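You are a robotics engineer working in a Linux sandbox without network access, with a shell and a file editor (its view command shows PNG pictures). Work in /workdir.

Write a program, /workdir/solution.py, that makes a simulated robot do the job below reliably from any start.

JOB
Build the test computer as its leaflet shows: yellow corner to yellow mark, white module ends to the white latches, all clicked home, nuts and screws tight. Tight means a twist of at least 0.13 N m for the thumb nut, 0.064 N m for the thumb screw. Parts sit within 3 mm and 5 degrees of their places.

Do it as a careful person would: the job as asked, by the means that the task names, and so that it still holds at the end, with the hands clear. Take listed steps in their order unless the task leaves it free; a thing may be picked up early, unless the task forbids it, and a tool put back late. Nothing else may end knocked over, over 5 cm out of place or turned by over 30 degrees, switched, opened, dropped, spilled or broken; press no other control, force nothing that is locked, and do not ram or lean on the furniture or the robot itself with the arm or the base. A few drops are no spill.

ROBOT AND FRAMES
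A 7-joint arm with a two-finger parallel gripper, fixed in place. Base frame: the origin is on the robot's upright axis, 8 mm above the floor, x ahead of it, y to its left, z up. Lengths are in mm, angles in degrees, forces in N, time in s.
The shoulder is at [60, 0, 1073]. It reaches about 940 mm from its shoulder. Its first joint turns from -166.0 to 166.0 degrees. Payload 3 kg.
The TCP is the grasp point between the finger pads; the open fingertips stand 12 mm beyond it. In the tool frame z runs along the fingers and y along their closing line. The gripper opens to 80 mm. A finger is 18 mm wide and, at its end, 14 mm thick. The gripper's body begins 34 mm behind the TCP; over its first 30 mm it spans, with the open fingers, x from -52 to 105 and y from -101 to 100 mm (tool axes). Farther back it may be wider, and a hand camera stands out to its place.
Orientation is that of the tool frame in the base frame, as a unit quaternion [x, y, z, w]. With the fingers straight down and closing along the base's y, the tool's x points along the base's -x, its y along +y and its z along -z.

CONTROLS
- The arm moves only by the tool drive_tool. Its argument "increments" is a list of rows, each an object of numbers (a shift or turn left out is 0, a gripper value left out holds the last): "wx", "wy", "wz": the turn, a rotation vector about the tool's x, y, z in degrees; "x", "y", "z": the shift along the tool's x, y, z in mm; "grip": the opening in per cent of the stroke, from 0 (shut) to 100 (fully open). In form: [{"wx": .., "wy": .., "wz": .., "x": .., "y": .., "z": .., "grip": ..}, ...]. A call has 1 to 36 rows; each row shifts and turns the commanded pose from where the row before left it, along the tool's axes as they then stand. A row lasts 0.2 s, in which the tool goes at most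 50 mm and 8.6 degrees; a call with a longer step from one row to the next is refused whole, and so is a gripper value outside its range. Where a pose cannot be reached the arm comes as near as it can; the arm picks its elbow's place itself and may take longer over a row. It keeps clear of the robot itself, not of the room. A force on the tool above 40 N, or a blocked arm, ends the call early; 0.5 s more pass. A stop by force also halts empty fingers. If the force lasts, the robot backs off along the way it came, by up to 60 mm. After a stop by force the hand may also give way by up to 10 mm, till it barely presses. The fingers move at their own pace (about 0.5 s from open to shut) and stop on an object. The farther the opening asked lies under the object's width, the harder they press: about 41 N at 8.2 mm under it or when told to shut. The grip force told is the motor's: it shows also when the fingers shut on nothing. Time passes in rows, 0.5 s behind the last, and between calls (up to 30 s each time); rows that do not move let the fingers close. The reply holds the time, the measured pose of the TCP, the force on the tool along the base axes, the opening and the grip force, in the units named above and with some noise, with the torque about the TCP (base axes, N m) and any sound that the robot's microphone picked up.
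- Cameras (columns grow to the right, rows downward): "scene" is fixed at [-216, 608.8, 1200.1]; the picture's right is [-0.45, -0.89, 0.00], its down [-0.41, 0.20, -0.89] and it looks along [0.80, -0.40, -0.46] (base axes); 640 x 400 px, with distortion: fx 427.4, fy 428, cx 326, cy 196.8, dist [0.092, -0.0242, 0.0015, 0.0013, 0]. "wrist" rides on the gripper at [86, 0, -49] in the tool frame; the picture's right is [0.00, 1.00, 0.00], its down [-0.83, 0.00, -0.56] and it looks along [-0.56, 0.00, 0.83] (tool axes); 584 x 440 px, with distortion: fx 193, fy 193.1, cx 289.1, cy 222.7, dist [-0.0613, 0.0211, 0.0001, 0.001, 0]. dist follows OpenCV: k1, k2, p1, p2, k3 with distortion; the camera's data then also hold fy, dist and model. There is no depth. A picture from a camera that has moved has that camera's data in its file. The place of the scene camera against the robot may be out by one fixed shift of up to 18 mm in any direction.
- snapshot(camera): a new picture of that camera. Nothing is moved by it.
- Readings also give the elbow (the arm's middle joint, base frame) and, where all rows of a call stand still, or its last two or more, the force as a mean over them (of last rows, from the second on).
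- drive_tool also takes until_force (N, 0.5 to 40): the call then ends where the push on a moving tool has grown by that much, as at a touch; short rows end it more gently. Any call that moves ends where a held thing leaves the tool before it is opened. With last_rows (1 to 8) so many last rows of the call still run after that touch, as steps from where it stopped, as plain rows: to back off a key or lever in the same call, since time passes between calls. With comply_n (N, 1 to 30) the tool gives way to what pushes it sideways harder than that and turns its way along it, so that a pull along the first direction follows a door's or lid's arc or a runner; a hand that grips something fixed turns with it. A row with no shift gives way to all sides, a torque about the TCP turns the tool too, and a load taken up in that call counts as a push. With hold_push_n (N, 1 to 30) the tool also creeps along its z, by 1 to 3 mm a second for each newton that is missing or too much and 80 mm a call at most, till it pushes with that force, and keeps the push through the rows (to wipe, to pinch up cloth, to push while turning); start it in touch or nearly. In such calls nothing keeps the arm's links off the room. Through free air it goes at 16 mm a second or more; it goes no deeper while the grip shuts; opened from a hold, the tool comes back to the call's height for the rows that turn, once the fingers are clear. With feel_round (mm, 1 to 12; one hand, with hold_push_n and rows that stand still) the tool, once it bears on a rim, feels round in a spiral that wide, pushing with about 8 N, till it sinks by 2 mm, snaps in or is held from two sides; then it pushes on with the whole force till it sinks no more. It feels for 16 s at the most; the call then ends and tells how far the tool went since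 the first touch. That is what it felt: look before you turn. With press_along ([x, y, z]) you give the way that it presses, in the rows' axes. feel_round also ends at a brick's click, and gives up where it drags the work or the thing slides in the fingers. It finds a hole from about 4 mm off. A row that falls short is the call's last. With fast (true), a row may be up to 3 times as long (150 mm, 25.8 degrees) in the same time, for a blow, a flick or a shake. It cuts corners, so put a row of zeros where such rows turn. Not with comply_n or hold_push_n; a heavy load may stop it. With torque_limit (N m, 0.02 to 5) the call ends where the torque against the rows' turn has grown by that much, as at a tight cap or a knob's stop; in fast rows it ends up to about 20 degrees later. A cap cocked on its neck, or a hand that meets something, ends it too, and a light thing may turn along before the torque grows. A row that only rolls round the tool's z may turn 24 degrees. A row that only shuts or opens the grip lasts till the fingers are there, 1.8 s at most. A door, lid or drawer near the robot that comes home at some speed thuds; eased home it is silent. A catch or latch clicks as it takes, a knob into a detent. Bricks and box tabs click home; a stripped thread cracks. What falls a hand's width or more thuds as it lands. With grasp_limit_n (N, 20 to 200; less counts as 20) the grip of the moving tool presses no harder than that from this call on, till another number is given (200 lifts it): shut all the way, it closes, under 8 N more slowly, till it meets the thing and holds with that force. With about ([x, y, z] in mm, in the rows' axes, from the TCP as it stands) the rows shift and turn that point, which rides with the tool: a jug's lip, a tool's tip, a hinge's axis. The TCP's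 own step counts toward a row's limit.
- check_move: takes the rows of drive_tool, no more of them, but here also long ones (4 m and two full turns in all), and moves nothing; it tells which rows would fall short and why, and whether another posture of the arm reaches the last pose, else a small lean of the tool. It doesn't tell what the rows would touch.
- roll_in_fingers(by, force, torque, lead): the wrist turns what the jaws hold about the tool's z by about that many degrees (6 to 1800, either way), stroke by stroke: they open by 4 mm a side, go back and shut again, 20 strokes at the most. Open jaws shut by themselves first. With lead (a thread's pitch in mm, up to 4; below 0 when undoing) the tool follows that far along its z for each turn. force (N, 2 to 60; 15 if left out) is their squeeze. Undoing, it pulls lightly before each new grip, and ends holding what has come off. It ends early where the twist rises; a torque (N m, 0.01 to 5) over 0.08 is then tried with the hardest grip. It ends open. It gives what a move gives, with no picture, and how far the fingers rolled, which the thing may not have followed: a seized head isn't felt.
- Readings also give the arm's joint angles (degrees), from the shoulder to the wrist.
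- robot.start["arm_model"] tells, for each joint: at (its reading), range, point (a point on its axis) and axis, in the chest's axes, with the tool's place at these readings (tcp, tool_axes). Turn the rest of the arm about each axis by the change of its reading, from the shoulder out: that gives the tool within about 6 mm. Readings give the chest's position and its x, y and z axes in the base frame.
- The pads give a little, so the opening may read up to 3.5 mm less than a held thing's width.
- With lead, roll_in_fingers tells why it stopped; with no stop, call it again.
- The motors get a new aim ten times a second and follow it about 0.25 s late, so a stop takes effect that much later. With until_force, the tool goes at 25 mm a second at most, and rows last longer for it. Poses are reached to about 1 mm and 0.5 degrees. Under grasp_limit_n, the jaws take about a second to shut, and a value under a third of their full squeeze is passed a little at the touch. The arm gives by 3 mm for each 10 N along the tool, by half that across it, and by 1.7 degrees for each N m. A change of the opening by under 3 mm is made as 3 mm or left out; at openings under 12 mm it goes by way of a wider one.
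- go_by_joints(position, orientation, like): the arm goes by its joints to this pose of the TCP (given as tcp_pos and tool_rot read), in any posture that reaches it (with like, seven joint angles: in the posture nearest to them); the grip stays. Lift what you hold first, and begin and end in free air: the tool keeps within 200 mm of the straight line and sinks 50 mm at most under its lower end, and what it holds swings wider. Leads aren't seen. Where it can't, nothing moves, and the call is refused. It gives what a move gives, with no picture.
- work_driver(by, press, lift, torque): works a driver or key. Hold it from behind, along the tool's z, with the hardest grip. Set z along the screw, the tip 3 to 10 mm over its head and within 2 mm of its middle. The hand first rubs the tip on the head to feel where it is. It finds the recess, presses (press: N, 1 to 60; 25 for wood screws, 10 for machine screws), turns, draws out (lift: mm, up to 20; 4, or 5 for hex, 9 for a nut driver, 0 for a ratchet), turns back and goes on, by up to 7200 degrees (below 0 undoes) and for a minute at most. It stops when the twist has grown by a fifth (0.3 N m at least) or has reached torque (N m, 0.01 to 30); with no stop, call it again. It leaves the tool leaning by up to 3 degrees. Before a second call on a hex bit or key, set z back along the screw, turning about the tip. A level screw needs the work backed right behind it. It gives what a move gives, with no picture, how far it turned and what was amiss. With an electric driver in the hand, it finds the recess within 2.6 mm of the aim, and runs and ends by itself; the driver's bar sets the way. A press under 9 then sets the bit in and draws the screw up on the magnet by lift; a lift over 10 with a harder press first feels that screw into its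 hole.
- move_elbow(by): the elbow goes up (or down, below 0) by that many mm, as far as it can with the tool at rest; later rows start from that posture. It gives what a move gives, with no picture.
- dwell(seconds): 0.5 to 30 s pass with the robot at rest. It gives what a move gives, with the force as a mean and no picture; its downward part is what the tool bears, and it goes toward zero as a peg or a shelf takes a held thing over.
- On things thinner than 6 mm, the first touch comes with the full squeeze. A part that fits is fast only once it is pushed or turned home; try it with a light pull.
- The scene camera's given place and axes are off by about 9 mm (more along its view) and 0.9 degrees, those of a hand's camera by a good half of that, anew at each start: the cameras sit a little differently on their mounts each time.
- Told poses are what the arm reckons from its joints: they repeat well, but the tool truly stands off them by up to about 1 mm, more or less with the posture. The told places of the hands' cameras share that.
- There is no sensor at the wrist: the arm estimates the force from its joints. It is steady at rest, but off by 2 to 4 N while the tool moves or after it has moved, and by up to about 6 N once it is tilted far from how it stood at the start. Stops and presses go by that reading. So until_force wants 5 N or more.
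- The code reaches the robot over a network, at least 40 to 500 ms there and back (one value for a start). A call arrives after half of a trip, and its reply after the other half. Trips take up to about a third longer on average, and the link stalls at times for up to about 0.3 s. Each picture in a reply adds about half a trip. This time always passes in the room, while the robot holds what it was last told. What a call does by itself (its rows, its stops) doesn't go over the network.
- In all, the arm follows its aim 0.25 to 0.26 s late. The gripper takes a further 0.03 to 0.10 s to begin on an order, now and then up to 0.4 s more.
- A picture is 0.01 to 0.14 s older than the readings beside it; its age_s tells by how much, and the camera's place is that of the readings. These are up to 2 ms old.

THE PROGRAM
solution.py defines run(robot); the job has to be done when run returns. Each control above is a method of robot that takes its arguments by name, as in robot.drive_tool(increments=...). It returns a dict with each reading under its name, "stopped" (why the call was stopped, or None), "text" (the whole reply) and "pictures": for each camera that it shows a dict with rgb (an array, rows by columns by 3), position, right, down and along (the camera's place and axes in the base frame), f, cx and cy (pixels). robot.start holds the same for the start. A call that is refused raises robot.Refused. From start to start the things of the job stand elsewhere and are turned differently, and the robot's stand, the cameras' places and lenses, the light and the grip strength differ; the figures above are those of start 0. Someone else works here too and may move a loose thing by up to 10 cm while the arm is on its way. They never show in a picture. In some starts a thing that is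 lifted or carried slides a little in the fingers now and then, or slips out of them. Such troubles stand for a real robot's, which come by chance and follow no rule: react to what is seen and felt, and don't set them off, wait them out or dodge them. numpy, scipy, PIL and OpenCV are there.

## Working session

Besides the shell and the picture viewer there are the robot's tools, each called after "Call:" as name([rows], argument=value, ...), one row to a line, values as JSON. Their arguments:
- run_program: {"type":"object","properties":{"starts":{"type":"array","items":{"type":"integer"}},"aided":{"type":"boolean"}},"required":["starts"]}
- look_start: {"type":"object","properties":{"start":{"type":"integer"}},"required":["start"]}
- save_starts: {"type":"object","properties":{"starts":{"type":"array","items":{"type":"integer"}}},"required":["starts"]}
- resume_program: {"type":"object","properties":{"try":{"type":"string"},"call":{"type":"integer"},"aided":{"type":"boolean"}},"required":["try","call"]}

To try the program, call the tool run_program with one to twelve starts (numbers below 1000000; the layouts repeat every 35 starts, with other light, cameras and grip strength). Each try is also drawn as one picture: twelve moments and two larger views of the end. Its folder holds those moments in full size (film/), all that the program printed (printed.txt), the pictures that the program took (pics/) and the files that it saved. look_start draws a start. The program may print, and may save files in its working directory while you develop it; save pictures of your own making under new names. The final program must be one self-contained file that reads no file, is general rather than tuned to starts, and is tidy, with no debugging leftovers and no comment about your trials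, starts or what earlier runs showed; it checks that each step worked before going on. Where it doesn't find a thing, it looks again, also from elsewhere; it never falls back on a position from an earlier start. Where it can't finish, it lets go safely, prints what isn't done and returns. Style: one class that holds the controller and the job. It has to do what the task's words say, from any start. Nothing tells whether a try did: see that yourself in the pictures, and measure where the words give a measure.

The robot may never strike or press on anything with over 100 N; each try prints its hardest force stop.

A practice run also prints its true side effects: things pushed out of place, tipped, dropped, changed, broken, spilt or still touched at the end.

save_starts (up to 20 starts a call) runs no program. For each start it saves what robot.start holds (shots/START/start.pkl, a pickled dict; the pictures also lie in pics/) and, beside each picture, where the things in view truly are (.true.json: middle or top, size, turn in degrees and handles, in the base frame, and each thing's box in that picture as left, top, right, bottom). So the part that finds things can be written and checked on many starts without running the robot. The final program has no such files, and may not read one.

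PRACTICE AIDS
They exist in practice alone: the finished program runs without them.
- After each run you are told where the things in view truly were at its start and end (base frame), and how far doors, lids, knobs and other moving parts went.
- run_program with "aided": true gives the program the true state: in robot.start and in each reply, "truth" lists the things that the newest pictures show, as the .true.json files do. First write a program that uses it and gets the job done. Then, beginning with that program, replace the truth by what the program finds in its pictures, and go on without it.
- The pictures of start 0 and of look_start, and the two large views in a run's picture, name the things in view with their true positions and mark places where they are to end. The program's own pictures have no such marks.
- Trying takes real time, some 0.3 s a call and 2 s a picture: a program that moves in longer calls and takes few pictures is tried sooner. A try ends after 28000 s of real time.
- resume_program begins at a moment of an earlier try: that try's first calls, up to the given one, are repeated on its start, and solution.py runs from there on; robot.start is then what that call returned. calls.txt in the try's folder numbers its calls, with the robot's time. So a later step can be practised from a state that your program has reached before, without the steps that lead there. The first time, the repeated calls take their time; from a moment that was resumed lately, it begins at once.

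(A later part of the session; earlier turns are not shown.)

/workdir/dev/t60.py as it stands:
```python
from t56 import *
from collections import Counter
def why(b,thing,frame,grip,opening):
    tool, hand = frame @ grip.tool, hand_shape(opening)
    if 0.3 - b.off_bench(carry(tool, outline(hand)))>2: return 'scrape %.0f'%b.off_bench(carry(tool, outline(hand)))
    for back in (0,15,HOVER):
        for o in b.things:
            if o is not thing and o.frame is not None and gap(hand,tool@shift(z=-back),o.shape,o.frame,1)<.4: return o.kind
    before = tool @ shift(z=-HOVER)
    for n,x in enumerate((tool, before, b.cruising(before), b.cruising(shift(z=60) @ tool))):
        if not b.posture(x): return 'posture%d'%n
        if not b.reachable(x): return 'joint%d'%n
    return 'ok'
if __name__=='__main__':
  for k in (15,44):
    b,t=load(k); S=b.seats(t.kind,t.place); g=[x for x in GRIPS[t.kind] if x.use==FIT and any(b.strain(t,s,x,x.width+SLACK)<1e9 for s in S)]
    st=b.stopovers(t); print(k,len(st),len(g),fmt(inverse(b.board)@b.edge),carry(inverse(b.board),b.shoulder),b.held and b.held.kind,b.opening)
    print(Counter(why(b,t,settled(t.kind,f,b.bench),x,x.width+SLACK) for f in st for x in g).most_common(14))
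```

```bash
cd /workdir; cat src/h_job.py; cat src/d_grips.py
```

```text
    # ------------------------------------------------------------ the job

    def seats(self, kind, place):
        """The poses in which a part fits its place."""
        seat = self.board @ shift(*place)
        if kind == "cooler fan":
            seat = self.base_of(kind).frame @ shift(*np.subtract(place, SINK_SEAT))
        return [seat @ turn(Z, yaw) for yaw in range(0, 360, ENTRIES[kind].symmetry)]

    def burden(self, thing, parts, step):
        """How hard it is to take a part now and the others after it. What has to be pushed free is best done early."""
        picks = [] if thing.frame is None else self.picks(thing, thing.frame, 5)
        own = min((cost + 150 * (grip.use == MOVE) for cost, grip in picks), default=2400 - 400 * len(parts))
        entry = next(each for each in step if each[0] == thing.kind)
        parts, step = [each for each in parts if each is not thing], [each for each in step if each is not entry]
        frame, thing.frame = thing.frame, self.board @ shift(*entry[1])
        later = min((self.burden(other, parts, step) for other in parts), default=0)
        thing.frame = frame
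        return own + 0.9 * later

    def next_move(self, step):
        """Looks at the parts that are due, and plans the next move of one that has strayed, else of the handiest."""
        places = dict(reversed(step))
        parts = [thing for thing in self.things if thing.kind in places and not thing.fitted]
        parts = sorted(parts, key=lambda thing: (not thing.trail, self.burden(thing, parts, step) + 20 * thing.mishaps))
        if "cooler fan" in places:
            self.inspect(self.base_of("cooler fan"), self.base_of("cooler fan").frame, 4.5)
        for thing in parts:
            views, thing.place = self.examine(thing), places[thing.kind]
            seats = self.seats(thing.kind, thing.place)
            if views and not self.blocked(thing, seats[0]):
                move = thing.askew and thing.mishaps > 3 and self.plan_shove(thing)
                move = move or self.plan(thing, seats) or self.plan_rescue(thing) or self.plan_shove(thing)
                if move:
                    return move, views
        raise LookupError(f"the {parts[0].kind} " + ("was not found" if parts[0].frame is None else "cannot be reached"))

    def inspect(self, thing, seat, tolerance):
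        """Checks in close pictures that a part sits on its seat."""
        before, views = self.board, self.close_views(carry(seat, thing.shape.middle), thing.shape.size.max())
        self.follow_board(views)
        seat = self.board @ inverse(before) @ seat
        found = max((judge(views, thing.kind, frame, spread(1.5, 2), self.screens(thing), (4, 3, 2, 1.5))
                     for frame in (seat, thing.frame)), key=lambda each: each.merit)
        distance, angle = apart(seat @ shift(*thing.shape.middle), found.frame @ shift(*thing.shape.middle))
        say("INSPECT", thing.kind, round(found.merit, 2), fmt(inverse(seat) @ found.frame), err(thing, seat))  # DEVX
        thing.frame = pose(seat[:3, :3] if thing.kind != "heat sink" else turn(Z, heading(found.frame[:, 0]))[:3, :3], found.frame[:3, 3])
        if distance > tolerance or angle > 5 or found.merit < 0.1:
            thing.frame = found.frame
            raise RuntimeError(f"the {thing.kind} is not on its seat")

    def carry_out(self, move, views):
        thing = move.thing
        if move.grip is None:
            return self.shove(move)
        say("PLAN", thing.kind, move.grip.use, round(move.cost), fmt(move.grip.tool), "->", fmt(inverse(self.board) @ move.goal))  # DEVX
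        self.setbacks.append(thing.frame @ move.grip.tool)
        self.pick(thing, move.grip, views)
        self.see_in_hand([self.snap()])
        self.setbacks.pop()
        if move.final:
            home = self.insert(move.goal)
            self.release(move.grip.opening)
            if not home:
                self.tamp(thing, move.goal)
            if thing.kind in THREADS:
                self.screw_down(thing, THREADS[thing.kind].run)
            self.inspect(thing, move.goal, 4.5 if self.clicked else 2.8)
            thing.fitted = True
        else:
            self.setbacks.append(move.goal @ move.grip.tool)
            self.put_down(move.goal)
            self.setbacks.pop()
            self.release(move.grip.opening)
            thing.frame = move.goal

    def fit_parts(self, step):
        """Fits the parts of a step, striking off their places; a mishap or a dead end means another try."""
        patience, last = 10 + 8 * len(step), None
        while patience > 0:
            move, patience = None, patience - 1
            try:
                if not step:
                    return self.tighten_all()
                move, views = self.next_move(step)
                self.carry_out(move, views)
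                if move.thing.fitted:
                    step.remove((move.thing.kind, move.thing.place))
            except LookupError as dead_end:
                say("DEAD END", dead_end, [f.name for f in traceback.extract_tb(dead_end.__traceback__)][1:])  # DEVX
                last, patience, self.setbacks = dead_end, patience - 8, []
            except (RuntimeError, ValueError, self.robot.Refused) as mishap:
                say("MISHAP", mishap, [f.name for f in traceback.extract_tb(mishap.__traceback__)][1:])  # DEVX
                last = mishap
                if move:
                    move.thing.mishaps += 1
                self.free_hand()
            self.glide(self.aim); checkpoint(self, "move done")  # DEVX
        raise LookupError(last or "too many tries")

    def tighten_all(self):
        for thing in self.things:
            if thing.kind in THREADS and thing.fitted and not thing.tight:
                self.screw_down(thing, 1800)
                if not thing.tight:
                    print(f"A {thing.kind} is as tight as the fingers get it, but its twist was not confirmed.")
                    thing.tight = True

    def free_hand(self):
        """Recovers from a mishap, even if that brings another."""
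        for _ in range(3):
            with contextlib.suppress(RuntimeError, self.robot.Refused):
                return self.recover()
        if self.held:
            self.release(self.opening + 8)

    def build(self):
        try:
            self.find_board()
            self.calibrate_scene()
            self.views += self.survey()
            self.take_stock(self.views)
            say("STOCK", [(t.kind[:9], round(t.merit, 1)) for t in self.things if t.kind in STOCK and t.merit < 0.9])  # DEVX
            for step in self.todo:
                self.fit_parts(step)
        except (LookupError, RuntimeError, self.robot.Refused) as trouble:
            say("GIVE UP", traceback.format_exc())  # DEVX
            print(f"Not finished ({trouble}). Still to be fitted: {', '.join(kind for step in self.todo for kind, _ in step)}.")
        with contextlib.suppress(RuntimeError, self.robot.Refused):
            self.find_way(self.home(), None)
# ---------------------------------------------------------------- grips

TIP, FINGER_WIDTH, HOVER, SLACK, SHUT = 12.0, 18.0, 38.0, 3.4, 0.15
FIT, MOVE, RESCUE = "fit", "move", "rescue"
AROUND = [turn(Z, yaw)[:3, 0] for yaw in range(0, 180, 30)]
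LEANS = (0, -15, 15, -30, 30, -45, 45)


def pinches(use, point, closing, along, width, beyond, leans=(0,), spare=14.0, cost=0.0):
    """Grips on a point of a thing, from both sides, whose fingertips end a little beyond that point.

    Each lean turns the tool about the closing line. use tells whether the part can be fitted so, or only moved.
    """
    grips = []
    for lean, roll in itertools.product(leans, (0, 180)):
        slope, side = np.tan(np.radians(abs(lean))), np.copysign(1, lean)
        chord = min(beyond * (slope + 1 / (slope + 1e-9)), FINGER_WIDTH * np.hypot(1, slope))
        tool = (pose(axes_from(along, np.cross(closing, along)), point)
                @ shift(side * (beyond * slope - chord / 2), 0, beyond) @ turn(Y, lean)
                @ shift(side * FINGER_WIDTH / 2, 0, -TIP) @ turn(Z, roll))
        grips.append(Record(use=use, tool=tool, width=width, opening=min(width + spare, 80.0), cost=cost))
    return grips


def card_grips(kind):
    """A card is fitted by its faces; lying, it is moved by its edges, its tab or its bracket."""
    top = SHAPES[kind].high[0, 2]
    middle, width, upper = (-5.95, 13.5, 56.8) if kind == "graphics card" else (0.0, 1.6, top)
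    grips = [grip for depth, spare, cost in ((8, 12, 0), (5.5, 12, 25), (5.5, 6, 40))
             for grip in pinches(FIT, (middle, 0, upper - depth), X, -Z, width, depth, (0, -15, 15), spare, cost)]
    for grip in grips:
        grip.cost += 40 * (grip.tool[1, 0] > 0) + 200 * abs(grip.tool[1, 2])
    for along in (X, -X):
        for y, (beyond, spare, cost) in itertools.product((20, 32, 0, 54, -20), ((7, 14, 0), (3.2, 14, 15), (2.2, 7, 50))):
            foot = 7.0 * (y > 42)
            grips += pinches(MOVE, (0, y, (foot + top) / 2), Z, along, top - foot, beyond, LEANS[:5], spare,
                             cost + abs(y - 20))
        grips += pinches(MOVE, (0, -36, top / 2), Z, along, top, 1.7, LEANS, 8, 160)
        grips += pinches(MOVE, (0, 90, 68.25), Z, along, 1.5, 5, LEANS, 10, 70)
        for z in (53, 40, 27, 17):
            grips += pinches(MOVE, (-6 * along[0], 77.75, z), Y, along, 1.5, 4, (0, -7, 7, *LEANS[1:5]), 8, 110)
    return grips


def sink_grips():
    """Far out, the heat sink is taken with the hand askew."""
    grips = pinches(FIT, (0, 0, 27), Y, -Z, 56, 8, spare=10)
    for (x, z), skew in itertools.product(((0, 26), (-15, 28), (15, 28), (-29, 30), (29, 30)), (0, -7, 7, -13, 13)):
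        for grip in pinches(MOVE, (x, 0, z), Y, -Z, 56, 36 - z, LEANS, 16, 3 * abs(x) + 8 * abs(skew)):
            grip.tool = grip.tool @ turn(X, skew)
            grips.append(grip)
    return grips + [grip for y in (-44, 44) for grip in pinches(MOVE, (0, y, 5.2), X, -Z, 21.5, 4.2, LEANS, cost=150)]


def module_grips():
    grips = [grip for lean in LEANS[:5]
             for grip in pinches(FIT, (0, 0, 34), X, -Z, 6, 3.8 + abs(lean) / 6, (lean,), 6, 3 * abs(lean))]
    return grips + [grip for along, y in itertools.product((X, -X), (0, -25, 25, -50, 50))
                    for grip in pinches(MOVE, (0, y, 19), Z, along, 38, 2.3, LEANS[:5], cost=abs(y))]


def stick_grips():
    grips = pinches(FIT, (0, 0, 36), Y, -Z, 8.4, 8, spare=10) + pinches(FIT, (0, 0, 36), X, -Z, 17.3, 8, cost=20)
    for side, (closing, along, width, beyond) in itertools.product((-1, 1), ((X, Y, 17.3, 3.4), (Y, X, 8.4, 7.3))):
        grips += pinches(FIT, (0, 0, 33), closing, side * along, width, beyond, (-49, 49, -68, 68), cost=20)
        for z, spare in itertools.product((28, 40, 16, 47), (14, 6)):
            grips += pinches(MOVE, (0, 0, z), closing, side * along, width, beyond, LEANS, spare, 3 * abs(z - 28) + 70 - 5 * spare)
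        grips += pinches(MOVE, (0, 0, 22.2), Z, side * along, 44.4, beyond, LEANS[:5], 10, 90)
    return grips


def knob_grips(kind, head, middle):
    """Grips on a thumb nut or screw: from above, aslant so that it can be set upright, and any that move it.

    One that stands on its head is taken higher up. Far out, just the near rim of its two ends is pinched.
    """
    length, beyond = SHAPES[kind].size[2], head / 2 - 1.2

    def across(angle, leans, spare, cost):
        closing, centre = turn(X, angle)[:3, 1], Z * (middle if abs(angle) < 45 else length / 2)
        points = outline(SHAPES[kind]) - centre
        span = points[np.abs(points @ np.cross(closing, X)) < FINGER_WIDTH / 2] @ closing
        return pinches(MOVE, centre + closing * (span.max() + span.min()) / 2, closing, X, np.ptp(span), beyond,
                       leans, spare, cost + {0: 0, 90: 20}.get(angle, 70))

    grips = [grip for closing in AROUND for grip in pinches(FIT, (0, 0, middle), closing, -Z, head, length - middle - 1.5)]
    grips += pinches(FIT, (0, 0, middle), Y, X, head, beyond, (49, 44))
    for angle, (spare, cost) in itertools.product((0, -20, 20, -35, 35, -55, 55, -72, 72, 90), ((14, 0), (6, 60))):
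        grips += across(angle, (0, -14, 14, -26, 26, -37, 37, -48, 48, -58, 58), spare, cost)
    for grip in across(0, (-35, -45, -55), 14, 40):
        grip.tool[2, 3] = length - 1 - np.abs(grip.tool[2, :3]) @ (FINGER_WIDTH / 2, 0, TIP)
        grips.append(grip)
    for angle, short, skew in itertools.product((90, -76, 76), (0.3, 0.45, 0.57), (0, -4, 4)):
        for grip in across(angle, (-36, 36, -45, 45), 10, 100 + 180 * short + 5 * abs(skew)):
            back = short * head * unit(grip.tool[:3, 2] * (0, 1, 1)) + X * abs(skew) / 3
            grip.tool = shift(*-back) @ grip.tool @ turn(X, skew)
            grips.append(grip)
    return grips


def rescue_grips(kind):
    """Grips from all sides, also shallow and askew, for a part that has fallen and lies anyhow."""
    shape, grips = SHAPES[kind], []
    for (closing, axis, across), side, share, skew, short in itertools.product(
            itertools.permutations((X, Y, Z)), (-1, 1), (0, -0.36, 0.36), (0, -16, 16, -30, 30), (0.8, 3.4)):
        closing, along = carry(turn(across, skew), [closing, side * axis])
        offset = across @ (shape.middle + share * shape.size)
        points = outline(shape)[np.abs(outline(shape) @ across - offset) < FINGER_WIDTH / 2]
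        front, length = min(points @ along), np.ptp(points @ along)
        depth = (length if length < (25 if skew else 10) else 10) - short
        span = points[points @ along < front + depth] @ closing
        if depth > 2.4 and np.ptp(span) < 70 and abs(skew) * length < 750 and (across @ shape.size > 35 or not share):
            point = across * offset + along * (front + depth / 2) + closing * (span.min() + span.max()) / 2
            grips += pinches(RESCUE, point, closing, along, np.ptp(span), depth / 2, LEANS, 9,
                             220 + 80 * abs(share) + 4 * abs(skew) + 25 * short)
    return grips


GRIPS = {
    "processor": [grip for closing in (X, Y) for beyond, cost in ((2.2, 0), (1.2, 30))
                  for grip in pinches(FIT, (0, 0, 1.5), closing, -Z, 37.5, beyond, spare=9, cost=cost)],
    "heat sink": sink_grips(),
    "cooler fan": [grip for closing, width in ((X, 60), (Y, 50)) for use, leans in ((FIT, (0,)), (MOVE, LEANS[1:]))
                   for grip in pinches(use, (0, 0, 9), closing, -Z, width, 6, leans, 10)],
    "memory module": module_grips(),
    "boot stick": stick_grips(),
    "thumb nut": knob_grips("thumb nut", 17.7, 23),
    "thumb screw": knob_grips("thumb screw", 13.5, 19.2),
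    **{kind: card_grips(kind) for kind in CARD_SLOTS},
}
GRIPS = {kind: [grip for grip in sorted(grips if "thumb" in kind else grips + rescue_grips(kind), key=lambda grip: grip.cost)
                if gap(SHAPES[kind], np.eye(4), hand_shape(grip.opening), grip.tool, 1.0) > 0.3]
         for kind, grips in GRIPS.items()}


def lying(kind, tilt):
    """The pose in which a card or module lies on one of its sides."""
    frames = resting(kind, *(tilt @ turn(Z, pitch) for pitch in np.arange(-4, 4.1, 0.2)))
    return min(frames, key=lambda frame: carry(frame, SHAPES[kind].middle)[2])


RESTS = {kind: [lying(kind, tilt) for tilt in FLAT] if kind in CARD_SLOTS or kind == "memory module" else TRAITS[kind].rests
         for kind in GRIPS}


def settled(kind, frame, level):
    """The nearest pose in which a part rests on a level."""
    rest = max(RESTS[kind], key=lambda rest: rest[2, 2] * frame[2, 2] + (
        np.sqrt(abs((1 - rest[2, 2] ** 2) * (1 - frame[2, 2] ** 2))) if kind in THREADS else rest[2, :2] @ frame[2, :2]))
    axis = 2 if abs(rest[2, 2]) < 0.5 else 0
    middle = carry(frame, SHAPES[kind].middle)
    return shift(*middle[:2], level) @ turn(Z, heading(frame[:, axis]) - heading(rest[:, axis])) @ rest


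def tipped(kind):
    """Poses from which a part tips onto a side that it rests on, each with its cost; upside down is the last resort."""
    options = [(400, resting(kind, ON_HEAD)[0])] * (kind in ("processor", "heat sink", "cooler fan"))
    for rest, axis, angle in itertools.product(RESTS[kind], (X, Y), range(-60, 61, 15)):
        frame, steeper = resting(kind, turn(axis, angle) @ rest, turn(axis, 1.3 * angle) @ rest)
        if carry(steeper - frame, SHAPES[kind].middle)[2] >= 0:
            options.append((3 * abs(angle) + 200 * (rest[2, 2] < -0.9), frame))
    return options


def on_its_head(thing):
    return thing.kind in THREADS and thing.frame[2, 2] < -0.7


def overhanging(kind):
    """Poses, from the bench's front edge, in which a card or module lies with just a grip's depth over it."""
    grip = max((grip for grip in GRIPS[kind] if grip.use == FIT), key=lambda grip: grip.tool[2, 3])
    tips = carry(grip.tool, [(side * FINGER_WIDTH / 2, 0, TIP) for side in (-1, 1)])
    frames = []
    for flat, skew in itertools.product(RESTS[kind], (0, -12, 12, -24, 24)):
        frame = turn(Z, skew - 90 - heading(flat[:, 2])) @ flat
        frame = shift(-carry(frame, tips)[:, 0].mean(), -carry(frame, tips)[:, 1].max() - 3) @ frame
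        if frame[1, 1] > -0.01:
            frames.append(frame)
    return frames


# How a part goes in. Heights over its seat: to come in at, at which it meets it and at which it stops. Then how far
# it has to sink to be surely in, how far aside the rim can be felt, how many places to try, the push in N,
# the half length of a slot, and the turn after which it fits again.
ENTRIES = {kind: Record(**dict(zip("high mouth stop sunk rim tries push half symmetry".split(), values))) for kind, values in {
    "processor": (25, 2.0, 0, 1.3, 0, 13, 5, 0, 360), "heat sink": (36, 17, 0, 14, 0, 19, 6, 0, 180),
    "cooler fan": (25, 5, 0, 2.7, 0, 13, 32, 0, 180), "boot stick": (35, 10.4, 0, 1.2, 3.5, 13, 32, 0, 180),
    "thumb nut": (40, 14.0, 5.0, 6.5, 4, 25, 5, 0, 20), "thumb screw": (40, 7.7, 4.9, 2.2, 6.5, 35, 4, 0, 20),
    "memory module": (45, 7, 0, 0, 0, 0, 32, 66.5, 360),
    **{kind: (75, 7, 0.5, 0, 0, 0, 32, 42, 360) for kind in CARD_SLOTS}}.items()}

# How a thread is done up: the height of the hand over the seat, the jaws' opening, the turn in one go, the turn
# right after setting it on (both nuts are run down before either is tightened, so the heat sink stays level),
# and the twists in N m that it must and that it should get.
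THREADS = {"thumb nut": Record(height=34.8, opening=24, stroke=56, run=2128, twists=(0.145, 0.175)),
           "thumb screw": Record(height=27.5, opening=24, stroke=900, run=3600, twists=(0.085, 0.11))}

# The leaflet's steps, as kinds of parts and their places; within a step the kinds may come in any order.
STEPS = [[("processor", SOCKET)], [("heat sink", SINK_SEAT)], [("thumb nut", (x, y, 15.0)) for x, y in STUDS],
         [("cooler fan", FAN_SEAT)], [("memory module", slot) for slot in MODULE_SLOTS], list(CARD_SLOTS.items()),
         [("thumb screw", (x, y, 64.7)) for x, y in SCREW_HOLES], [("boot stick", PORT)]]
```

```bash
cd /workdir; sed -n '/^15[7-9] /,/^163 /p' runs/044_start188/log.txt | cut -c1-520; cat src/e_arm.py
```

```text
157 [223] drive_tool {'increments': '5 rows grip None', 'until_force': 16} -> {'t': 212.5, 'tcp_pos': [762.7, -108.9, 776.9], 'force': [0.5, -1.8, -0.3], 'ft_torque': [-0.02, 0.09, -0.07], 'opening': 16.8, 'grip_force': 27.1, 'joint angles': [0.9, 54.4, -9.3, 79.7, -7.4, 51.3, -65.3]}
158 [224] drive_tool {'increments': '4 rows grip None'} -> {'t': 213.9, 'tcp_pos': [762.5, -109.5, 812.2], 'force': [0.7, -1.6, -0.1], 'ft_torque': [0.01, 0.16, 0.16], 'opening': 16.8, 'grip_force': 27.2, 'joint angles': [1.0, 50.5, -9.4, 81.1, -7.6, 53.7, -65.7]}
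159 [225] snapshot {'camera': 'wrist'} -> {}
# 159 t=214 in hand thumb nut 16.8 False [(0.46, '-0.3 -0.0 0.1d'), (0.47, '-0.3 -0.0 0.1d')] ERR [-0.4 -0.  -0.2] yaw -95.0 tilt 90 z [797.0, 815.0] was ERR [-0.1 -0.4 -0.2] y
160 [226] check_move {'increments': '18 rows grip None'} -> {'every row is in reach': ''}
161 [228] drive_tool {'increments': '20 rows grip None'} -> {'stopped': 'stopped in row 14: the held thing left the tool; the commanded pose is now the measured one', 't': 217.5, 'tcp_pos': [657.1, -152.6, 932.0], 'force': [0.9, -0.1, -3.7], 'ft_torque': [-0.24, -0.07, 0.18], 'opening': 0.0, 'grip_force': 18.3, 'joint angles': [-54.6, 29.7, 28.3, 114.8, 69.2, 59.5, -135.9], 'heard': 'thud', 'stopped in row 14': 'the held thing left the tool; the commanded pose is now the measured one'}
# 161 t=218 MISHAP stopped in row 14: the held thing left the tool; the commanded pose is now the measured one ['carry_out', 'put_down', 'travel', 'find_way', 'follow', 'glide', 'drive']
162 [228] drive_tool {'increments': '2 rows grip None'} -> {'t': 218.6, 'tcp_pos': [657.2, -153.0, 931.9], 'force': [0.6, 0.1, -3.8], 'mean force': [0.62, 0.07, -3.72], 'ft_torque': [-0.29, -0.07, 0.09], 'opening': 0.0, 'grip_force': 18.6, 'joint angles': [-54.6, 29.8, 28.2, 114.7, 69.0, 59.5, -135.7], 'heard': 'thud, thud, thud, thud'}
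# 162 t=219 CHECKPOINT move done
163 [232] check_move {'increments': '9 rows grip None'} -> {'every row is in reach': ''}
class Builder:
    """The controller of the arm and its camera, and the job that they do."""

    def __init__(self, robot):
        self.robot = robot
        model = robot.start["arm_model"]
        self.shoulder = np.add(robot.start["chest position"], model["point"][0])
        self.limits = np.array(model["range"])
        self.clicked = False
        self.note(robot.start)
        self.lose_aim()
        self.mount = inverse(self.tool) @ make_view(robot.start["pictures"]["wrist"]).told
        self.mount_error = np.eye(4)
        self.gains = None
        self.covers = {}
        self.scene = None
        self.views = []
        self.board = None
        self.bench = self.tool[2, 3] - 300
        self.edge = None
        self.things = []
        self.held = None
        self.unloaded = np.zeros(3)
        self.setbacks = []
        self.misses = []
        self.todo = [list(step) for step in STEPS]

    # ------------------------------------------------------------ moving

    def note(self, reply):
        self.reading = reply
        self.tool = pose(Rotation.from_quat(reply["tool_rot"]).as_matrix(), reply["tcp_pos"])
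        self.opening = reply["opening"]
        for sound in re.findall("snap|click|pop", str(reply.get("heard"))):
            self.clicked = sound != "pop"
        return reply

    def lose_aim(self):
        self.aim, self.aim_doubt = self.tool, np.diag(spread(1.0, 0.5) ** 2)

    def rows_for(self, poses, opening=None):
        """The rows that lead through the poses, and the commanded pose at their end; the jaws open late."""
        aim, rows = self.aim, []
        for goal in poses:
            step = step_of(inverse(aim) @ goal)
            step = np.round(np.r_[step[:3], np.degrees(step[3:])], 1)
            aim = aim @ nudge(np.r_[step[:3], np.radians(step[3:])])
            rows.append(dict(zip(("x", "y", "z", "wx", "wy", "wz"), step.tolist())))
            if opening is not None and (opening < self.opening or len(rows) >= len(poses) // 2):
                rows[-1]["grip"] = float(np.clip(opening / 0.8, 0, 100))
        return rows, aim

    def drive(self, poses, opening=None, **options):
        """Sends one row for each pose and keeps track of the commanded pose."""
        for first in range(0, len(poses), 36):
            rows, aim = self.rows_for(poses[first:first + 36], opening)
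            carried = adjoint(inverse(aim) @ self.aim)
            self.note(self.robot.drive_tool(increments=rows, **options))
            self.aim, self.aim_doubt = aim, carried @ self.aim_doubt @ carried.T
            if self.reading["stopped"]:
                self.lose_aim()
                raise RuntimeError(self.reading["stopped"])
            if self.held and self.opening < 0.4 * self.held.width:
                raise RuntimeError(f"the {self.held.kind} slipped")

    def glide(self, *goals, stride=45, opening=None, rest=1, **options):
        """Moves in straight lines through free air; the pose reached tells more about the commanded one."""
        self.drive(subdivide([self.aim, *goals], stride) + [goals[-1]] * rest, opening, **options)
        distance, angle = apart(self.aim, self.tool)
        if distance > 12 or angle > 3:
            self.lose_aim()
            raise RuntimeError("the arm fell short")
        doubt = self.aim_doubt + np.diag(spread(0.05, 0.01) ** 2)
        gain = doubt @ np.linalg.inv(doubt + np.diag(spread(0.32, 0.2) ** 2))
        self.aim = self.aim @ nudge(gain @ step_of(inverse(self.aim) @ self.tool))
        self.aim_doubt = doubt - gain @ doubt
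        if apart(self.aim, self.tool)[0] > 1.2:
            self.lose_aim()

    def settle(self, goal, **options):
        """Moves to a pose nearby, as exactly as the arm can."""
        for _ in range(3):
            self.glide(goal, **options)
            distance, angle = apart(goal, self.tool)
            if distance < 0.8 and angle < 0.5:
                return

    def approach(self, goal):
        """Goes the last stretch to a pose among things, ever more slowly, and stops at a touch."""
        distance = apart(self.aim, goal)[0]
        near = between(goal, self.aim, min(1.0, 9 / max(distance, 1.0)))
        self.glide(near, *subdivide([near, goal], 2), stride=6, until_force=10)
        if apart(goal, self.tool)[0] > 0.8:
            self.settle(goal, until_force=10)

    def posture(self, tool, bearable=60):
        """A comfortable posture for a tool pose, or None."""
        found = postures(tool, self.shoulder, self.limits)
        strain = (np.abs(found.swivel) + 6 * np.maximum(12 - found.slack, 0)
                  + np.maximum(np.abs(found.joints[:, 3:5]) - (155, 75), 0) @ (6, 1.5))
        if len(strain) == 0 or strain.min() > bearable:
            return None
        best = np.argmin(strain)
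        upright = turn(unit(found.wrist[best] - self.shoulder), -np.clip(found.swivel[best], -15, 15))
        return Record(joints=found.joints[best], wrist=found.wrist[best], strain=strain[best],
                      elbow=self.shoulder + carry(upright, found.elbow[best] - self.shoulder))

    def room(self, shape, frame, limit, ignore=()):
        """How far a shape is from the things on the bench, up to a limit."""
        for thing in self.things:
            if thing.frame is not None and thing is not self.held and not any(thing is each for each in ignore):
                limit = gap(shape, frame, thing.shape, thing.frame, limit)
        return limit

    def lowest(self, tool, opening):
        return carry(tool, outline(hand_shape(opening)))[:, 2].min()

    def off_bench(self, points):
        """How far the nearest of some points is from the bench, above it or in front of its edge."""
        distances = points[:, 2] - self.bench
        if self.edge is not None:
            distances = np.maximum(distances, (self.edge[:3, 3] - points) @ self.edge[:3, 1])
        return distances.min()

    def clearance(self, tool, opening, limit=20.0, ignore=()):
        """How far the hand is from the bench and what is on it, up to a limit."""
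        hand = hand_shape(opening)
        return self.room(hand, tool, min(limit, self.off_bench(carry(tool, outline(hand)))), ignore)

    def reachable(self, tool, daring=0.0):
        """Whether the arm can take a tool pose with its wrist and elbow clear of the room."""
        found = self.posture(tool, 60 + 2 * daring)
        if found is None:
            return False
        joints = np.array([found.wrist, found.elbow, (found.wrist + found.elbow) / 2])
        return self.off_bench(joints) > 90 - daring and all(
            self.room(SHAPES["joint"], shift(*joint), 1.0) > -daring for joint in joints)

    def cruising(self, tool, lift=0.0):
        """A pose, raised till the hand and what it holds are above all that stands on the bench."""
        low = self.lowest(tool, self.opening)
        if self.held:
            low = min(low, carry(tool @ self.held.grip, outline(self.held.shape))[:, 2].min())
        return shift(z=max(0, self.bench + CRUISE + lift - low)) @ tool

    def route(self, goal, backs, cuts, lift, bulge):
        """A way to a pose: back along the tool, up, round the shoulder with a bulge, down and in, with corners cut."""
        start, end = self.aim @ shift(z=-backs[0]), goal @ shift(z=-backs[1])
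        first = to_polar(self.shoulder, start, self.reading["joint angles"])
        last = to_polar(self.shoulder, end, self.posture(goal).joints)
        shares = np.linspace(cuts[0], 1 - cuts[1], 41)[:, None]
        values = first + shares * (last - first) + np.minimum(1, 3 * np.sin(np.pi * shares)) * bulge
        cruise = [self.cruising(from_polar(self.shoulder, each), lift) for each in values]
        path, kept = subdivide([self.aim, start, *cruise, end, goal], 7, 1.3), [self.aim]
        for tool, following in zip(path, path[1:]):
            if max(np.divide(apart(kept[-1], following), (44, 7.7))) > 1:
                kept.append(tool)
        return kept[1:] + [goal]

    def ways(self, goal):
        """Ways to a pose, ever more roundabout."""
        distance, angle = apart(self.aim, goal)
        if distance < 110 and angle < 40:
            yield subdivide([self.aim, goal], 25)
        chance = np.random.default_rng(len(self.setbacks))
        for scale in np.minimum(1, np.sqrt(np.arange(90) / 20)):
            backs, cuts = np.maximum(chance.uniform((-60, -0.2), (120, 0.2), (2, 2)).T, 0) * scale
            yield self.route(goal, backs, cuts, chance.uniform(0, 100) * scale, chance.normal(size=6) * (10, 70, 0, 18, 18, 20) * scale)

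    def free(self, tool, opening, limit=18.0):
        room = self.clearance(tool, opening, limit)
        return self.room(self.held.shape, tool @ self.held.grip, room) if self.held else room

    def raise_elbow(self):
        """Turning the tool lets the elbow sag; this puts it back up."""
        found = self.posture(self.aim)
        if found is None or found.elbow[2] - self.reading["elbow"][2] > 15:
            with contextlib.suppress(self.robot.Refused):
                self.note(self.robot.move_elbow(by=300))

    def follow(self, path, opening):
        """Follows a path as far as the arm can, leg by leg; tells whether it got to the end."""
        while path:
            short = self.robot.check_move(increments=self.rows_for(path[:34])[0]).get("would fall short")
            count = int(re.search(r"\d+", short).group()) - 3 if short else 34
            if short: say("SHORT", len(path), short[:150])  # DEVX
            if count < 3:
                return False
            leg, path = path[:count], path[count:]
            self.glide(*leg, opening=None if path and (opening or 0) > self.opening else opening, rest=2)
            self.raise_elbow()
        return True

    def find_way(self, goal, opening, tries=100):
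        """Tries one free way to a pose after another, with less and less room to spare."""
        for count, path in enumerate(self.ways(goal)):
            narrow = self.opening if opening is None else min(opening, self.opening)
            ends = min(self.free(self.aim, narrow), self.free(goal, narrow))
            needed = min(ends - 0.3, ends * (0.6 - count / 200))
            if (all(self.reachable(tool, 8 + count / 6) for tool in path[:-1])
                    and all(self.free(tool, narrow) > needed for tool in subdivide([self.aim, *path], 23))):
                if count > 3: say("WAY", count)  # DEVX
                arrived, tries = self.follow(path, opening), tries - 1
                if arrived or not tries:
                    return arrived
        return False

    def travel(self, goal, opening=None):
        """Goes to a pose anywhere over the bench, if need be by way of a fresh posture."""
        if self.posture(goal) is None or not (
                self.find_way(goal, opening, 6) or (self.go_home() and self.find_way(goal, opening, 20))):
            raise RuntimeError("a pose is out of reach")
        if apart(goal, self.tool)[0] > 1.5:
            self.glide(goal)

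    def home(self):
        """A pose high over the bench."""
        bearing = np.clip(heading(self.aim[:3, 3] - self.shoulder), -20, 70)
        return from_polar(self.shoulder, (bearing, 480, self.shoulder[2], 0, 0, -45))

    def swing_up(self):
        """Raises the whole arm about the shoulder, which works even with the wrist at its stops; tells if it could."""
        arm, pivot = unit(self.aim[:3, 3] - self.shoulder), shift(*self.shoulder)
        path = [pivot @ turn(unit(np.cross(arm, Z)), angle) @ inverse(pivot) @ self.aim
                for angle in np.linspace(0, max(0, 6 - np.degrees(np.arcsin(arm[2]))), 24)]
        needed = min(self.free(self.aim, self.opening) - 0.5, 8)
        return all(self.free(tool, self.opening) > needed for tool in path) and self.follow(path, None)

    def go_home(self):
        """Rises clear of everything and takes a comfortable posture at home; tells whether it could."""
        say("GO HOME")  # DEVX
        home = self.home()
        if not (self.find_way(home, None, 5) or self.swing_up() or self.find_way(home, None)):
            return False
        with contextlib.suppress(self.robot.Refused):
            self.note(self.robot.go_by_joints(position=home[:3, 3].tolist(), like=self.posture(home).joints.tolist(),
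                                              orientation=Rotation.from_matrix(home[:3, :3]).as_quat().tolist()))
            self.lose_aim()
        return True
```

```bash
cd /workdir; cat src/f_think.py
```

```text
    # ------------------------------------------------------------ planning

    def setbacks_at(self, tool):
        return sum(np.all(np.less(apart(tool, each), (12, 20))) for each in self.setbacks)

    def strain(self, thing, frame, grip, opening):
        """How awkward it is to have a thing in a grip at a pose; infinite if it cannot be done."""
        tool, hand = frame @ grip.tool, hand_shape(opening)
        scrape, setbacks = max(0.0, 0.3 - self.off_bench(carry(tool, outline(hand)))), self.setbacks_at(tool)
        if scrape > 2 or setbacks > 2:
            return np.inf
        mates = [each for each in self.things if each is thing or (
            grip.use == FIT and thing.kind == "memory module" and (
                each.kind == thing.kind or (each.fitted and each.kind in ("heat sink", "cooler fan"))))]
        room = 10.0
        if len(mates) > 1 and self.room(hand, tool, 1.0, [thing] + [each for each in mates if each.fitted]) < -2.5:
            return np.inf
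        for back in (0, 15, HOVER):
            room = self.room(hand, tool @ shift(z=-back), room, mates)
            if room < 0.4:
                return np.inf
        before = tool @ shift(z=-HOVER)
        if not all(map(self.reachable, (tool, before, self.cruising(before), self.cruising(shift(z=60) @ tool)))):
            return np.inf
        return (grip.cost + self.posture(tool).strain + 40 * (1 + tool[2, 2]) + 150 / max(room, 0.8) + 40 * scrape
                + 60 * setbacks)

    def best_move(self, thing, grips, goals):
        """The easiest way to one of the goals in one of the grips; both come with what they cost elsewhere."""
        best = Record(cost=np.inf)
        pairs = sorted(itertools.product(grips, goals), key=lambda pair: pair[0][0] + pair[1][0])
        for (first, grip), (last, goal) in pairs:
            if first + last + 30 >= best.cost:
                break
            cost = first + last + self.strain(thing, goal, grip, grip.width + SLACK)
            if cost < best.cost:
                best = Record(cost=cost, thing=thing, grip=grip, goal=goal, final=False)
        return best

    def picks(self, thing, frame, count, uses=(FIT, MOVE)):
        """The plainest few grips in which a thing can be taken from a pose, with their costs."""
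        priced = ((self.strain(thing, frame, grip, grip.opening), grip) for grip in GRIPS[thing.kind] if grip.use in uses)
        return list(itertools.islice((each for each in priced if each[0] < np.inf), count))

    def open_places(self, thing, count):
        """Places on the bench with room all round, well within reach and not far from a thing."""
        flat = np.array([(x, y, 0) for x in range(-450, 481, 15) for y in range(30, 400, 15)])
        grid = carry(self.edge, flat)
        room = np.min([distance_to(other.shape, carry(inverse(other.frame), grid + 5 * Z))
                       for other in self.things if other is not thing and other.frame is not None], axis=0)
        size = thing.shape.size.max()
        worth = (np.minimum(room, 60 + size / 3) + np.minimum(flat[:, 1], 45 + size / 3)
                 - np.abs(norm((grid - self.shoulder)[:, :2]) - 540) / 6 - norm(grid - thing.frame[:3, 3]) / 12)
        for _ in range(count):
            place = grid[np.argmax(worth)]
            worth[norm(grid - place) < 70] = -np.inf
            yield place

    def stopovers(self, thing):
        """Poses in which a thing can be laid down on its way; at the bench's edge the hand has more room."""
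        rests, frames = [rest for rest in RESTS[thing.kind] if rest[2, 2] > -0.9], []
        if on_its_head(thing):
            rests = resting(thing.kind, turn(Y, 115))
        elif ENTRIES[thing.kind].half:
            frames = [self.edge @ shift(x) @ frame for frame in overhanging(thing.kind) for x in range(-510, 481, 30)]
        elif thing.kind in ("thumb nut", "boot stick"):
            inland, rest = (45, turn(Z, 90) @ rests[1]) if thing.kind in THREADS else (32, rests[0])
            frames = [self.edge @ shift(x, inland) @ turn(Z, yaw) @ rest for x in range(-420, 421, 60) for yaw in range(-60, 61, 20)]
        for place, rest, yaw in itertools.product(self.open_places(thing, 8 // len(rests)), rests, range(0, 360, 20)):
            frame = shift(*place) @ turn(Z, yaw) @ rest
            if carry(inverse(self.edge) @ frame, outline(thing.shape))[:, 1].min() > 15:
                frames.append(frame)
        return [frame for frame in frames if self.room(thing.shape, frame, 15.0, [thing]) > 10]

    def blocked(self, thing, seat):
        """Whether another loose part lies in the way to a seat."""
        return any(gap(thing.shape, seat @ shift(z=height), other.shape, other.frame, 2.0) < 1
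                   for other in self.things for height in (0, 10, 25)
                   if other.kind in GRIPS and not other.fitted and other is not thing and other.frame is not None)

    def plan(self, thing, seats):
        """The next move of a thing: to one of its seats, else to a stopover that leads there; or None."""
        if thing.kind in THREADS and (thing.askew or on_its_head(thing)):
            thing.frame = max((thing.frame @ turn(Z, yaw) for yaw in range(0, 360, 20)),
                              key=lambda frame: sum(1 / cost for cost, _ in self.picks(thing, frame, 3)))
        picks = self.picks(thing, thing.frame, 20, [FIT]) + self.picks(thing, thing.frame, 24, [MOVE])
        if not picks:
            return None
        rise = shift(z=ENTRIES[thing.kind].stop)
        goals, grips = [(0.0, seat @ rise) for seat in seats], [grip for grip in GRIPS[thing.kind] if grip.use == FIT]
        move = self.best_move(thing, [pick for pick in picks if pick[1].use == FIT], goals)
        if move.cost < np.inf:
            move.final, move.goal = True, move.goal @ inverse(rise)
            return move
        for _ in range(2):
            onward = [(self.best_move(thing, [(0.0, grip)], goals).cost, grip) for grip in grips]
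            goals = [(self.best_move(thing, onward, [(0.0, settled(thing.kind, frame, self.bench))]).cost
                      + 0.12 * (apart(thing.frame, frame)[0] + apart(frame, seats[0])[0]), frame)
                     for frame in self.stopovers(thing)]
            move = self.best_move(thing, picks, goals)
            if move.cost < np.inf:
                return move
            grips = [grip for grip in GRIPS[thing.kind][:60] if grip.use != RESCUE]
        return None

    def plan_rescue(self, thing):
        """A move that gets a fallen thing onto the open bench, set down aslant if need be; or None."""
        places = [shift(*place) @ turn(Z, yaw) for place in self.open_places(thing, 4) for yaw in range(0, 360, 20)]
        ledge = [self.edge @ shift(x, 22 + thing.shape.size.max() / 2) @ turn(Z, yaw)
                 for x in range(-480, 481, 40) for yaw in (70, 90, 110)]
        pairs = itertools.product(self.picks(thing, thing.frame, 100, (FIT, MOVE, RESCUE)), tipped(thing.kind))
        for (first, grip), (last, rest) in sorted(pairs, key=lambda pair: pair[0][0] + pair[1][0]):
            rest = turn(Z, -heading((rest @ grip.tool)[:, 2])) @ rest
            hand = carry(rest @ grip.tool, outline(hand_shape(grip.width + SLACK)))
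            sunk = hand[hand[:, 2] < -1]
            if np.all(sunk[:, 0] < -40):
                frames = [each @ rest for each in (ledge if len(sunk) else places)]
                move = self.best_move(thing, [(first, grip)],
                                      [(last, each) for each in frames if self.room(thing.shape, each, 25.0, [thing]) > 20])
                if move.cost < np.inf:
                    return move
        return None

    def stroke(self, thing, tool, opening, push, cost, pressing):
        """A stroke of the fingertips that moves a thing; a cost of 1000 or more tells how far it is from possible."""
        hand, room = hand_shape(opening), 10.0
        tools = [shift(*push * share) @ tool @ shift(z=-rise)
                 for share, rise in ((0, 0), (1, 0), (0.5, 0), (0, 18), (1, 18), (0, HOVER), (1, HOVER))]
        for count, each in enumerate(tools + [shift(z=rise) @ each for each in tools[-2:] for rise in (20, 50)]):
            if not self.posture(each) or self.lowest(each, opening) < self.bench + 1.5:
                return Record(cost=2300 - 20 * count)
            room = self.room(hand, each, room, [thing])
            if room < 1.5 or (count in (0, 3) and gap(hand, each, thing.shape, thing.frame, 2.0) < 1):
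                return Record(cost=1300 - 20 * count - 8 * min(room, 1.5))
        cost += self.posture(tool).strain + 300 / room + 200 * self.setbacks_at(tool)
        return Record(cost=cost if all(map(self.reachable, tools[:2])) else 1050, thing=thing, tool=tool,
                      opening=opening, push=push, pressing=pressing, grip=None)

    def best_push(self, thing, way, length):
        """Seeks the roomiest way to push a thing with a fingertip, else to draw it along under both; or None."""
        side, points = np.cross(Z, way), carry(thing.frame, outline(thing.shape))
        middle = np.r_[points.mean(0)[:2], max(points[:, 2].min(), self.bench)]
        ahead, beside = (points - middle) @ way, (points - middle) @ side

        def placed(yaw, lean, tilt, spans, place):
            tool = turn(Z, heading(way) + yaw) @ DOWNWARD @ turn(Y, lean) @ turn(X, tilt)
            tip = carry(tool, list(itertools.product((-9, 9), spans, (6, TIP))))
            tool[:3, 3] = place - np.r_[tip.mean(0)[:2], tip[:, 2].min()]
            return tool, max((tip - tip.mean(0)) @ way)

        def push(yaw, lean, tilt, aside, opening, height):
            spans = np.copysign(opening / 2 + np.array([0, 14.5]), tilt)
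            tool, front = placed(yaw, lean, tilt, spans, middle + side * aside + Z * height)
            met = ahead[(np.abs(beside - aside) < 14) & (points[:, 2] > middle[2] + height - 2)]
            cost = abs(lean) + abs(abs(tilt) - 8) + 30 * abs(np.sin(np.radians(2 * yaw))) + 8 * abs(aside) + 4 * height
            return (self.stroke(thing, shift(*way * (met.min() - front - 5)) @ tool, opening, way * length, cost, False)
                    if len(met) else Record(cost=3000))

        def draw(yaw, lean, tilt, aside, forward, height):
            above = middle + side * aside + way * forward + 200 * Z
            depth = cast(thing.shape, carry(inverse(thing.frame), above), -thing.frame[2:3, :3])[0][0]
            cost = 2 * (abs(lean) + abs(tilt) + abs(forward - ahead.max() / 3)) + 8 * abs(aside) + 15 * height
            return (self.stroke(thing, placed(yaw, lean, tilt, (-14.5, 14.5), above + Z * (height - depth))[0],
                                0.0, way * length, cost, True) if depth < 200 else Record(cost=3000))

        aside = 3 + 0.25 * np.ptp(beside)
        bounds = (-45, 315), (-50, 50), (-45, 45), (-aside, aside)
        manners = (push, (3, 80), (2, 2 + 0.55 * np.ptp(points[:, 2]))), (draw, (ahead.min() / 2, ahead.max()), (1, 9))
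        for seed, (manner, *more) in itertools.product(range(2), manners[:1 if thing.kind in THREADS else 2]):
            best = manner(*optimize.differential_evolution(lambda values: manner(*values).cost, (*bounds, *more),
                                                           maxiter=40, popsize=12, polish=False, seed=seed).x)
            if best.cost < 700:
                return best
        return None

    def plan_shove(self, thing):
        """A push that brings a thing toward a place where it can be gripped well, or None."""
        needed = min(self.room(thing.shape, thing.frame, 4.0, [thing]), 1.0) - 2
        enough = len(self.picks(thing, thing.frame, 100, [RESCUE])) + 4
        inland = min(35, carry(inverse(self.edge) @ thing.frame, thing.shape.middle)[1])

        @functools.cache
        def passable(x, y):
            frame = shift(x, y) @ thing.frame
            return (carry(inverse(self.edge) @ frame, thing.shape.middle)[1] > inland
                    and self.room(thing.shape, frame, 4.0, [thing]) > needed)

        @functools.cache
        def handy(x, y):
            frame = shift(x, y) @ thing.frame
            level = settled(thing.kind, frame, self.bench)
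            if apart(frame, level)[1] < 50 and self.room(thing.shape, level, 4.0, [thing]) > 0:
                frame = level
            return len(self.picks(thing, frame, 4)) == 4 or len(self.picks(thing, frame, enough, [RESCUE])) == enough

        ways = {yaw: turn(Z, yaw)[:3, :3] @ self.board[:3, 0] for yaw in range(0, 360, 15)}
        costs = {yaw: 20 * way @ unit(thing.frame[:3, 3] - self.shoulder)
                 - 3 * self.room(thing.shape, shift(*46 * way) @ thing.frame, 35.0, [thing]) for yaw, way in ways.items()}
        legs = itertools.product(ways, range(40, 241, 40), [(0, 0), *itertools.product((40, 80), (-45, 45, -90, 90))])
        for yaw, first, (second, bend) in sorted(legs, key=lambda leg: costs[leg[0]] + leg[1] + 3 * leg[2][0]):
            track = [(ways[yaw] * min(gone, first) + ways[(yaw + bend) % 360] * max(gone - first, 0))[:2]
                     for gone in range(8, first + second + 1, 8)]
            grain = 20 if second else 1
            if yaw in costs and all(passable(*each.round()) for each in track) and handy(*(track[-1] / grain).round() * grain):
                push = self.best_push(thing, ways[yaw], 46)
                if push:
                    return push
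                del costs[yaw]
        return None
```

```bash
cd /workdir/dev; cat t67.py; echo ------; cat t61.py; echo ------; cat t51.py; grep -n "CRUISE" ../src/*.py | head -3; grep -l carries t*.py
```

```text
from t15 import *
L=pickle.load(open('leaflets.pkl','rb'))
def job2(k):
    b=load(k); out=str(k); t00=time.time(); b.opening=80; b.misses=[]
    b.things=[]
    for kind,f,m in pickle.load(open('stock/L%d.pkl'%k,'rb')): b.add(kind,f).merit=m
    b.things[0].fitted=True
    for step in [list(s) for s in STEPS]:
        for n in range(14):
            places=dict(reversed(step)); T=[t for t in b.things if t.kind in places and not t.fitted and t.frame is not None]
            if not T: break
            T=sorted(T,key=lambda t:b.burden(t,T,step))
            m=next(filter(None,(b.plan(t,b.seats(t.kind,places[t.kind])) or b.plan_rescue(t) or b.plan_shove(t) for t in T)),None)
            if not m: out+=' FAIL:'+','.join(why(b,t) for t in T); break
            if m.grip is None:
                s=m; out+=' SHOVE(%s@%s %s op%d c%d%s)'%(s.thing.kind.split()[-1],np.round((inverse(b.board)@s.thing.frame)[:2,3]).astype(int),np.round(s.push@b.board[:3,:2]).astype(int),s.opening,s.cost,'D'*s.pressing); s.thing.frame=shift(*s.push*(1-4/norm(s.push)))@s.thing.frame; continue
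            t=m.thing; room=min(b.room(hand_shape(m.grip.opening),t.frame@m.grip.tool@shift(z=-z),9.,[t]+[x for x in T if 'module' in x.kind]) for z in (0,15,38)); t.frame=m.goal
            if room<3: out+=' (%s room %.1f)'%(t.kind[:9],room)
            if m.final: t.fitted=True; step.remove((t.kind,places[t.kind]))
            if m.cost>(220 if m.final else 420): out+=' %s%s%d'%(t.kind.split()[-1 if 'thumb' in t.kind else 0][:3],'=' if m.final else '>',m.cost)
        for t in T: t.frame=b.board@shift(*places[t.kind]); t.fitted=True
    print(out,'%.0fs'%(time.time()-t00),flush=True)
if __name__=='__main__': Pool(2).map(job2,[int(a) for a in sys.argv[1:]] or sorted(FULL),1)
------
import t15
from t15 import *
from t60 import why
from collections import Counter
def fit(b,steps):
    for step in steps:
        for kind,place in step:
            t=next((t for t in b.things if t.kind==kind and not t.fitted),None)
            if t: t.fitted=True; t.frame=b.board@shift(*place)
def ledge(b,kind,place):
    t=next(t for t in b.things if t.kind==kind and not t.fitted); S=b.seats(kind,place); out=[]
    if t.frame is None: return '?'
    g=[x for x in GRIPS[kind] if x.use==FIT and any(b.strain(t,s,x,x.width+SLACK)<1e9 for s in S)]
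    F=[f for f in b.stopovers(t) if (inverse(b.edge)@f)[1,3]<75]
    for side in (1,-1): out.append(sum(any(b.strain(t,f,x,x.opening)<1e9 for x in g) for f in F if f[2,0]*side>0))
    return '%d/%d'%tuple(out)
if __name__=='__main__':
  for k in map(int,sys.argv[1:]):
    if k not in FULL and k not in OLD: continue
    b=t15.load(k); b.opening=80
    for x in b.things:
        if x.kind=='label feeder': x.frame=b.board@FEEDER
    fit(b,STEPS[:4]); o=[ledge(b,'memory module',MODULE_SLOTS[0])]; fit(b,STEPS[4:5])
    o+=[ledge(b,c,p) for c,p in CARD_SLOTS.items()]
    print(k,np.round(carry(inverse(b.edge),b.shoulder)).astype(int),round(heading(b.edge[:,1])),*o,flush=True)
------
from d import *
import re,os
for d in sorted(glob.glob('/workdir/runs/0[23]*_start*')):
    run=d.split('/')[-1]
    if not os.path.exists(d+'/log.txt') or not cps(run): continue
    L=open(d+'/log.txt').read().split('\n'); b=None; plan='';tc=0
    for i,l in enumerate(L):
        if ' PLAN ' in l: plan=l.split('PLAN')[1][:22]
        if ' closed ' in l and l[0]=='#': tc=float(l.split()[2][2:]); pc=[x for x in L[:i] if 'tcp_pos' in x][-1]
        if l[:1].isdigit() and 'left the tool' in l:
            try: b=b or builder(run)
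            except Exception as e: break
            P=lambda l: carry(inverse(b.board),eval(re.search(r"'tcp_pos': (\[[^\]]*\])",l).group(1)))
            nxt=[x for x in L[i:i+90] if ' close ' in x][:2]
            print(run,l.split()[0],plan,'from',np.round(P(pc)),'at',np.round(P(l)),'dt %.0f'%(float(re.search(r"'t': ([\d.]*)",l).group(1))-tc),'|',[re.sub(r' +',' ',x.split('close')[1])[-48:] for x in nxt[-1:]])
../src/c_models.py:107:CRUISE = 115.0
../src/e_arm.py:144:        return shift(z=max(0, self.bench + CRUISE + lift - low)) @ tool
../src/g_hand.py:264:        self.travel(shift(z=CRUISE) @ tool)
t44.py
t45.py
t46.py
t47.py
```

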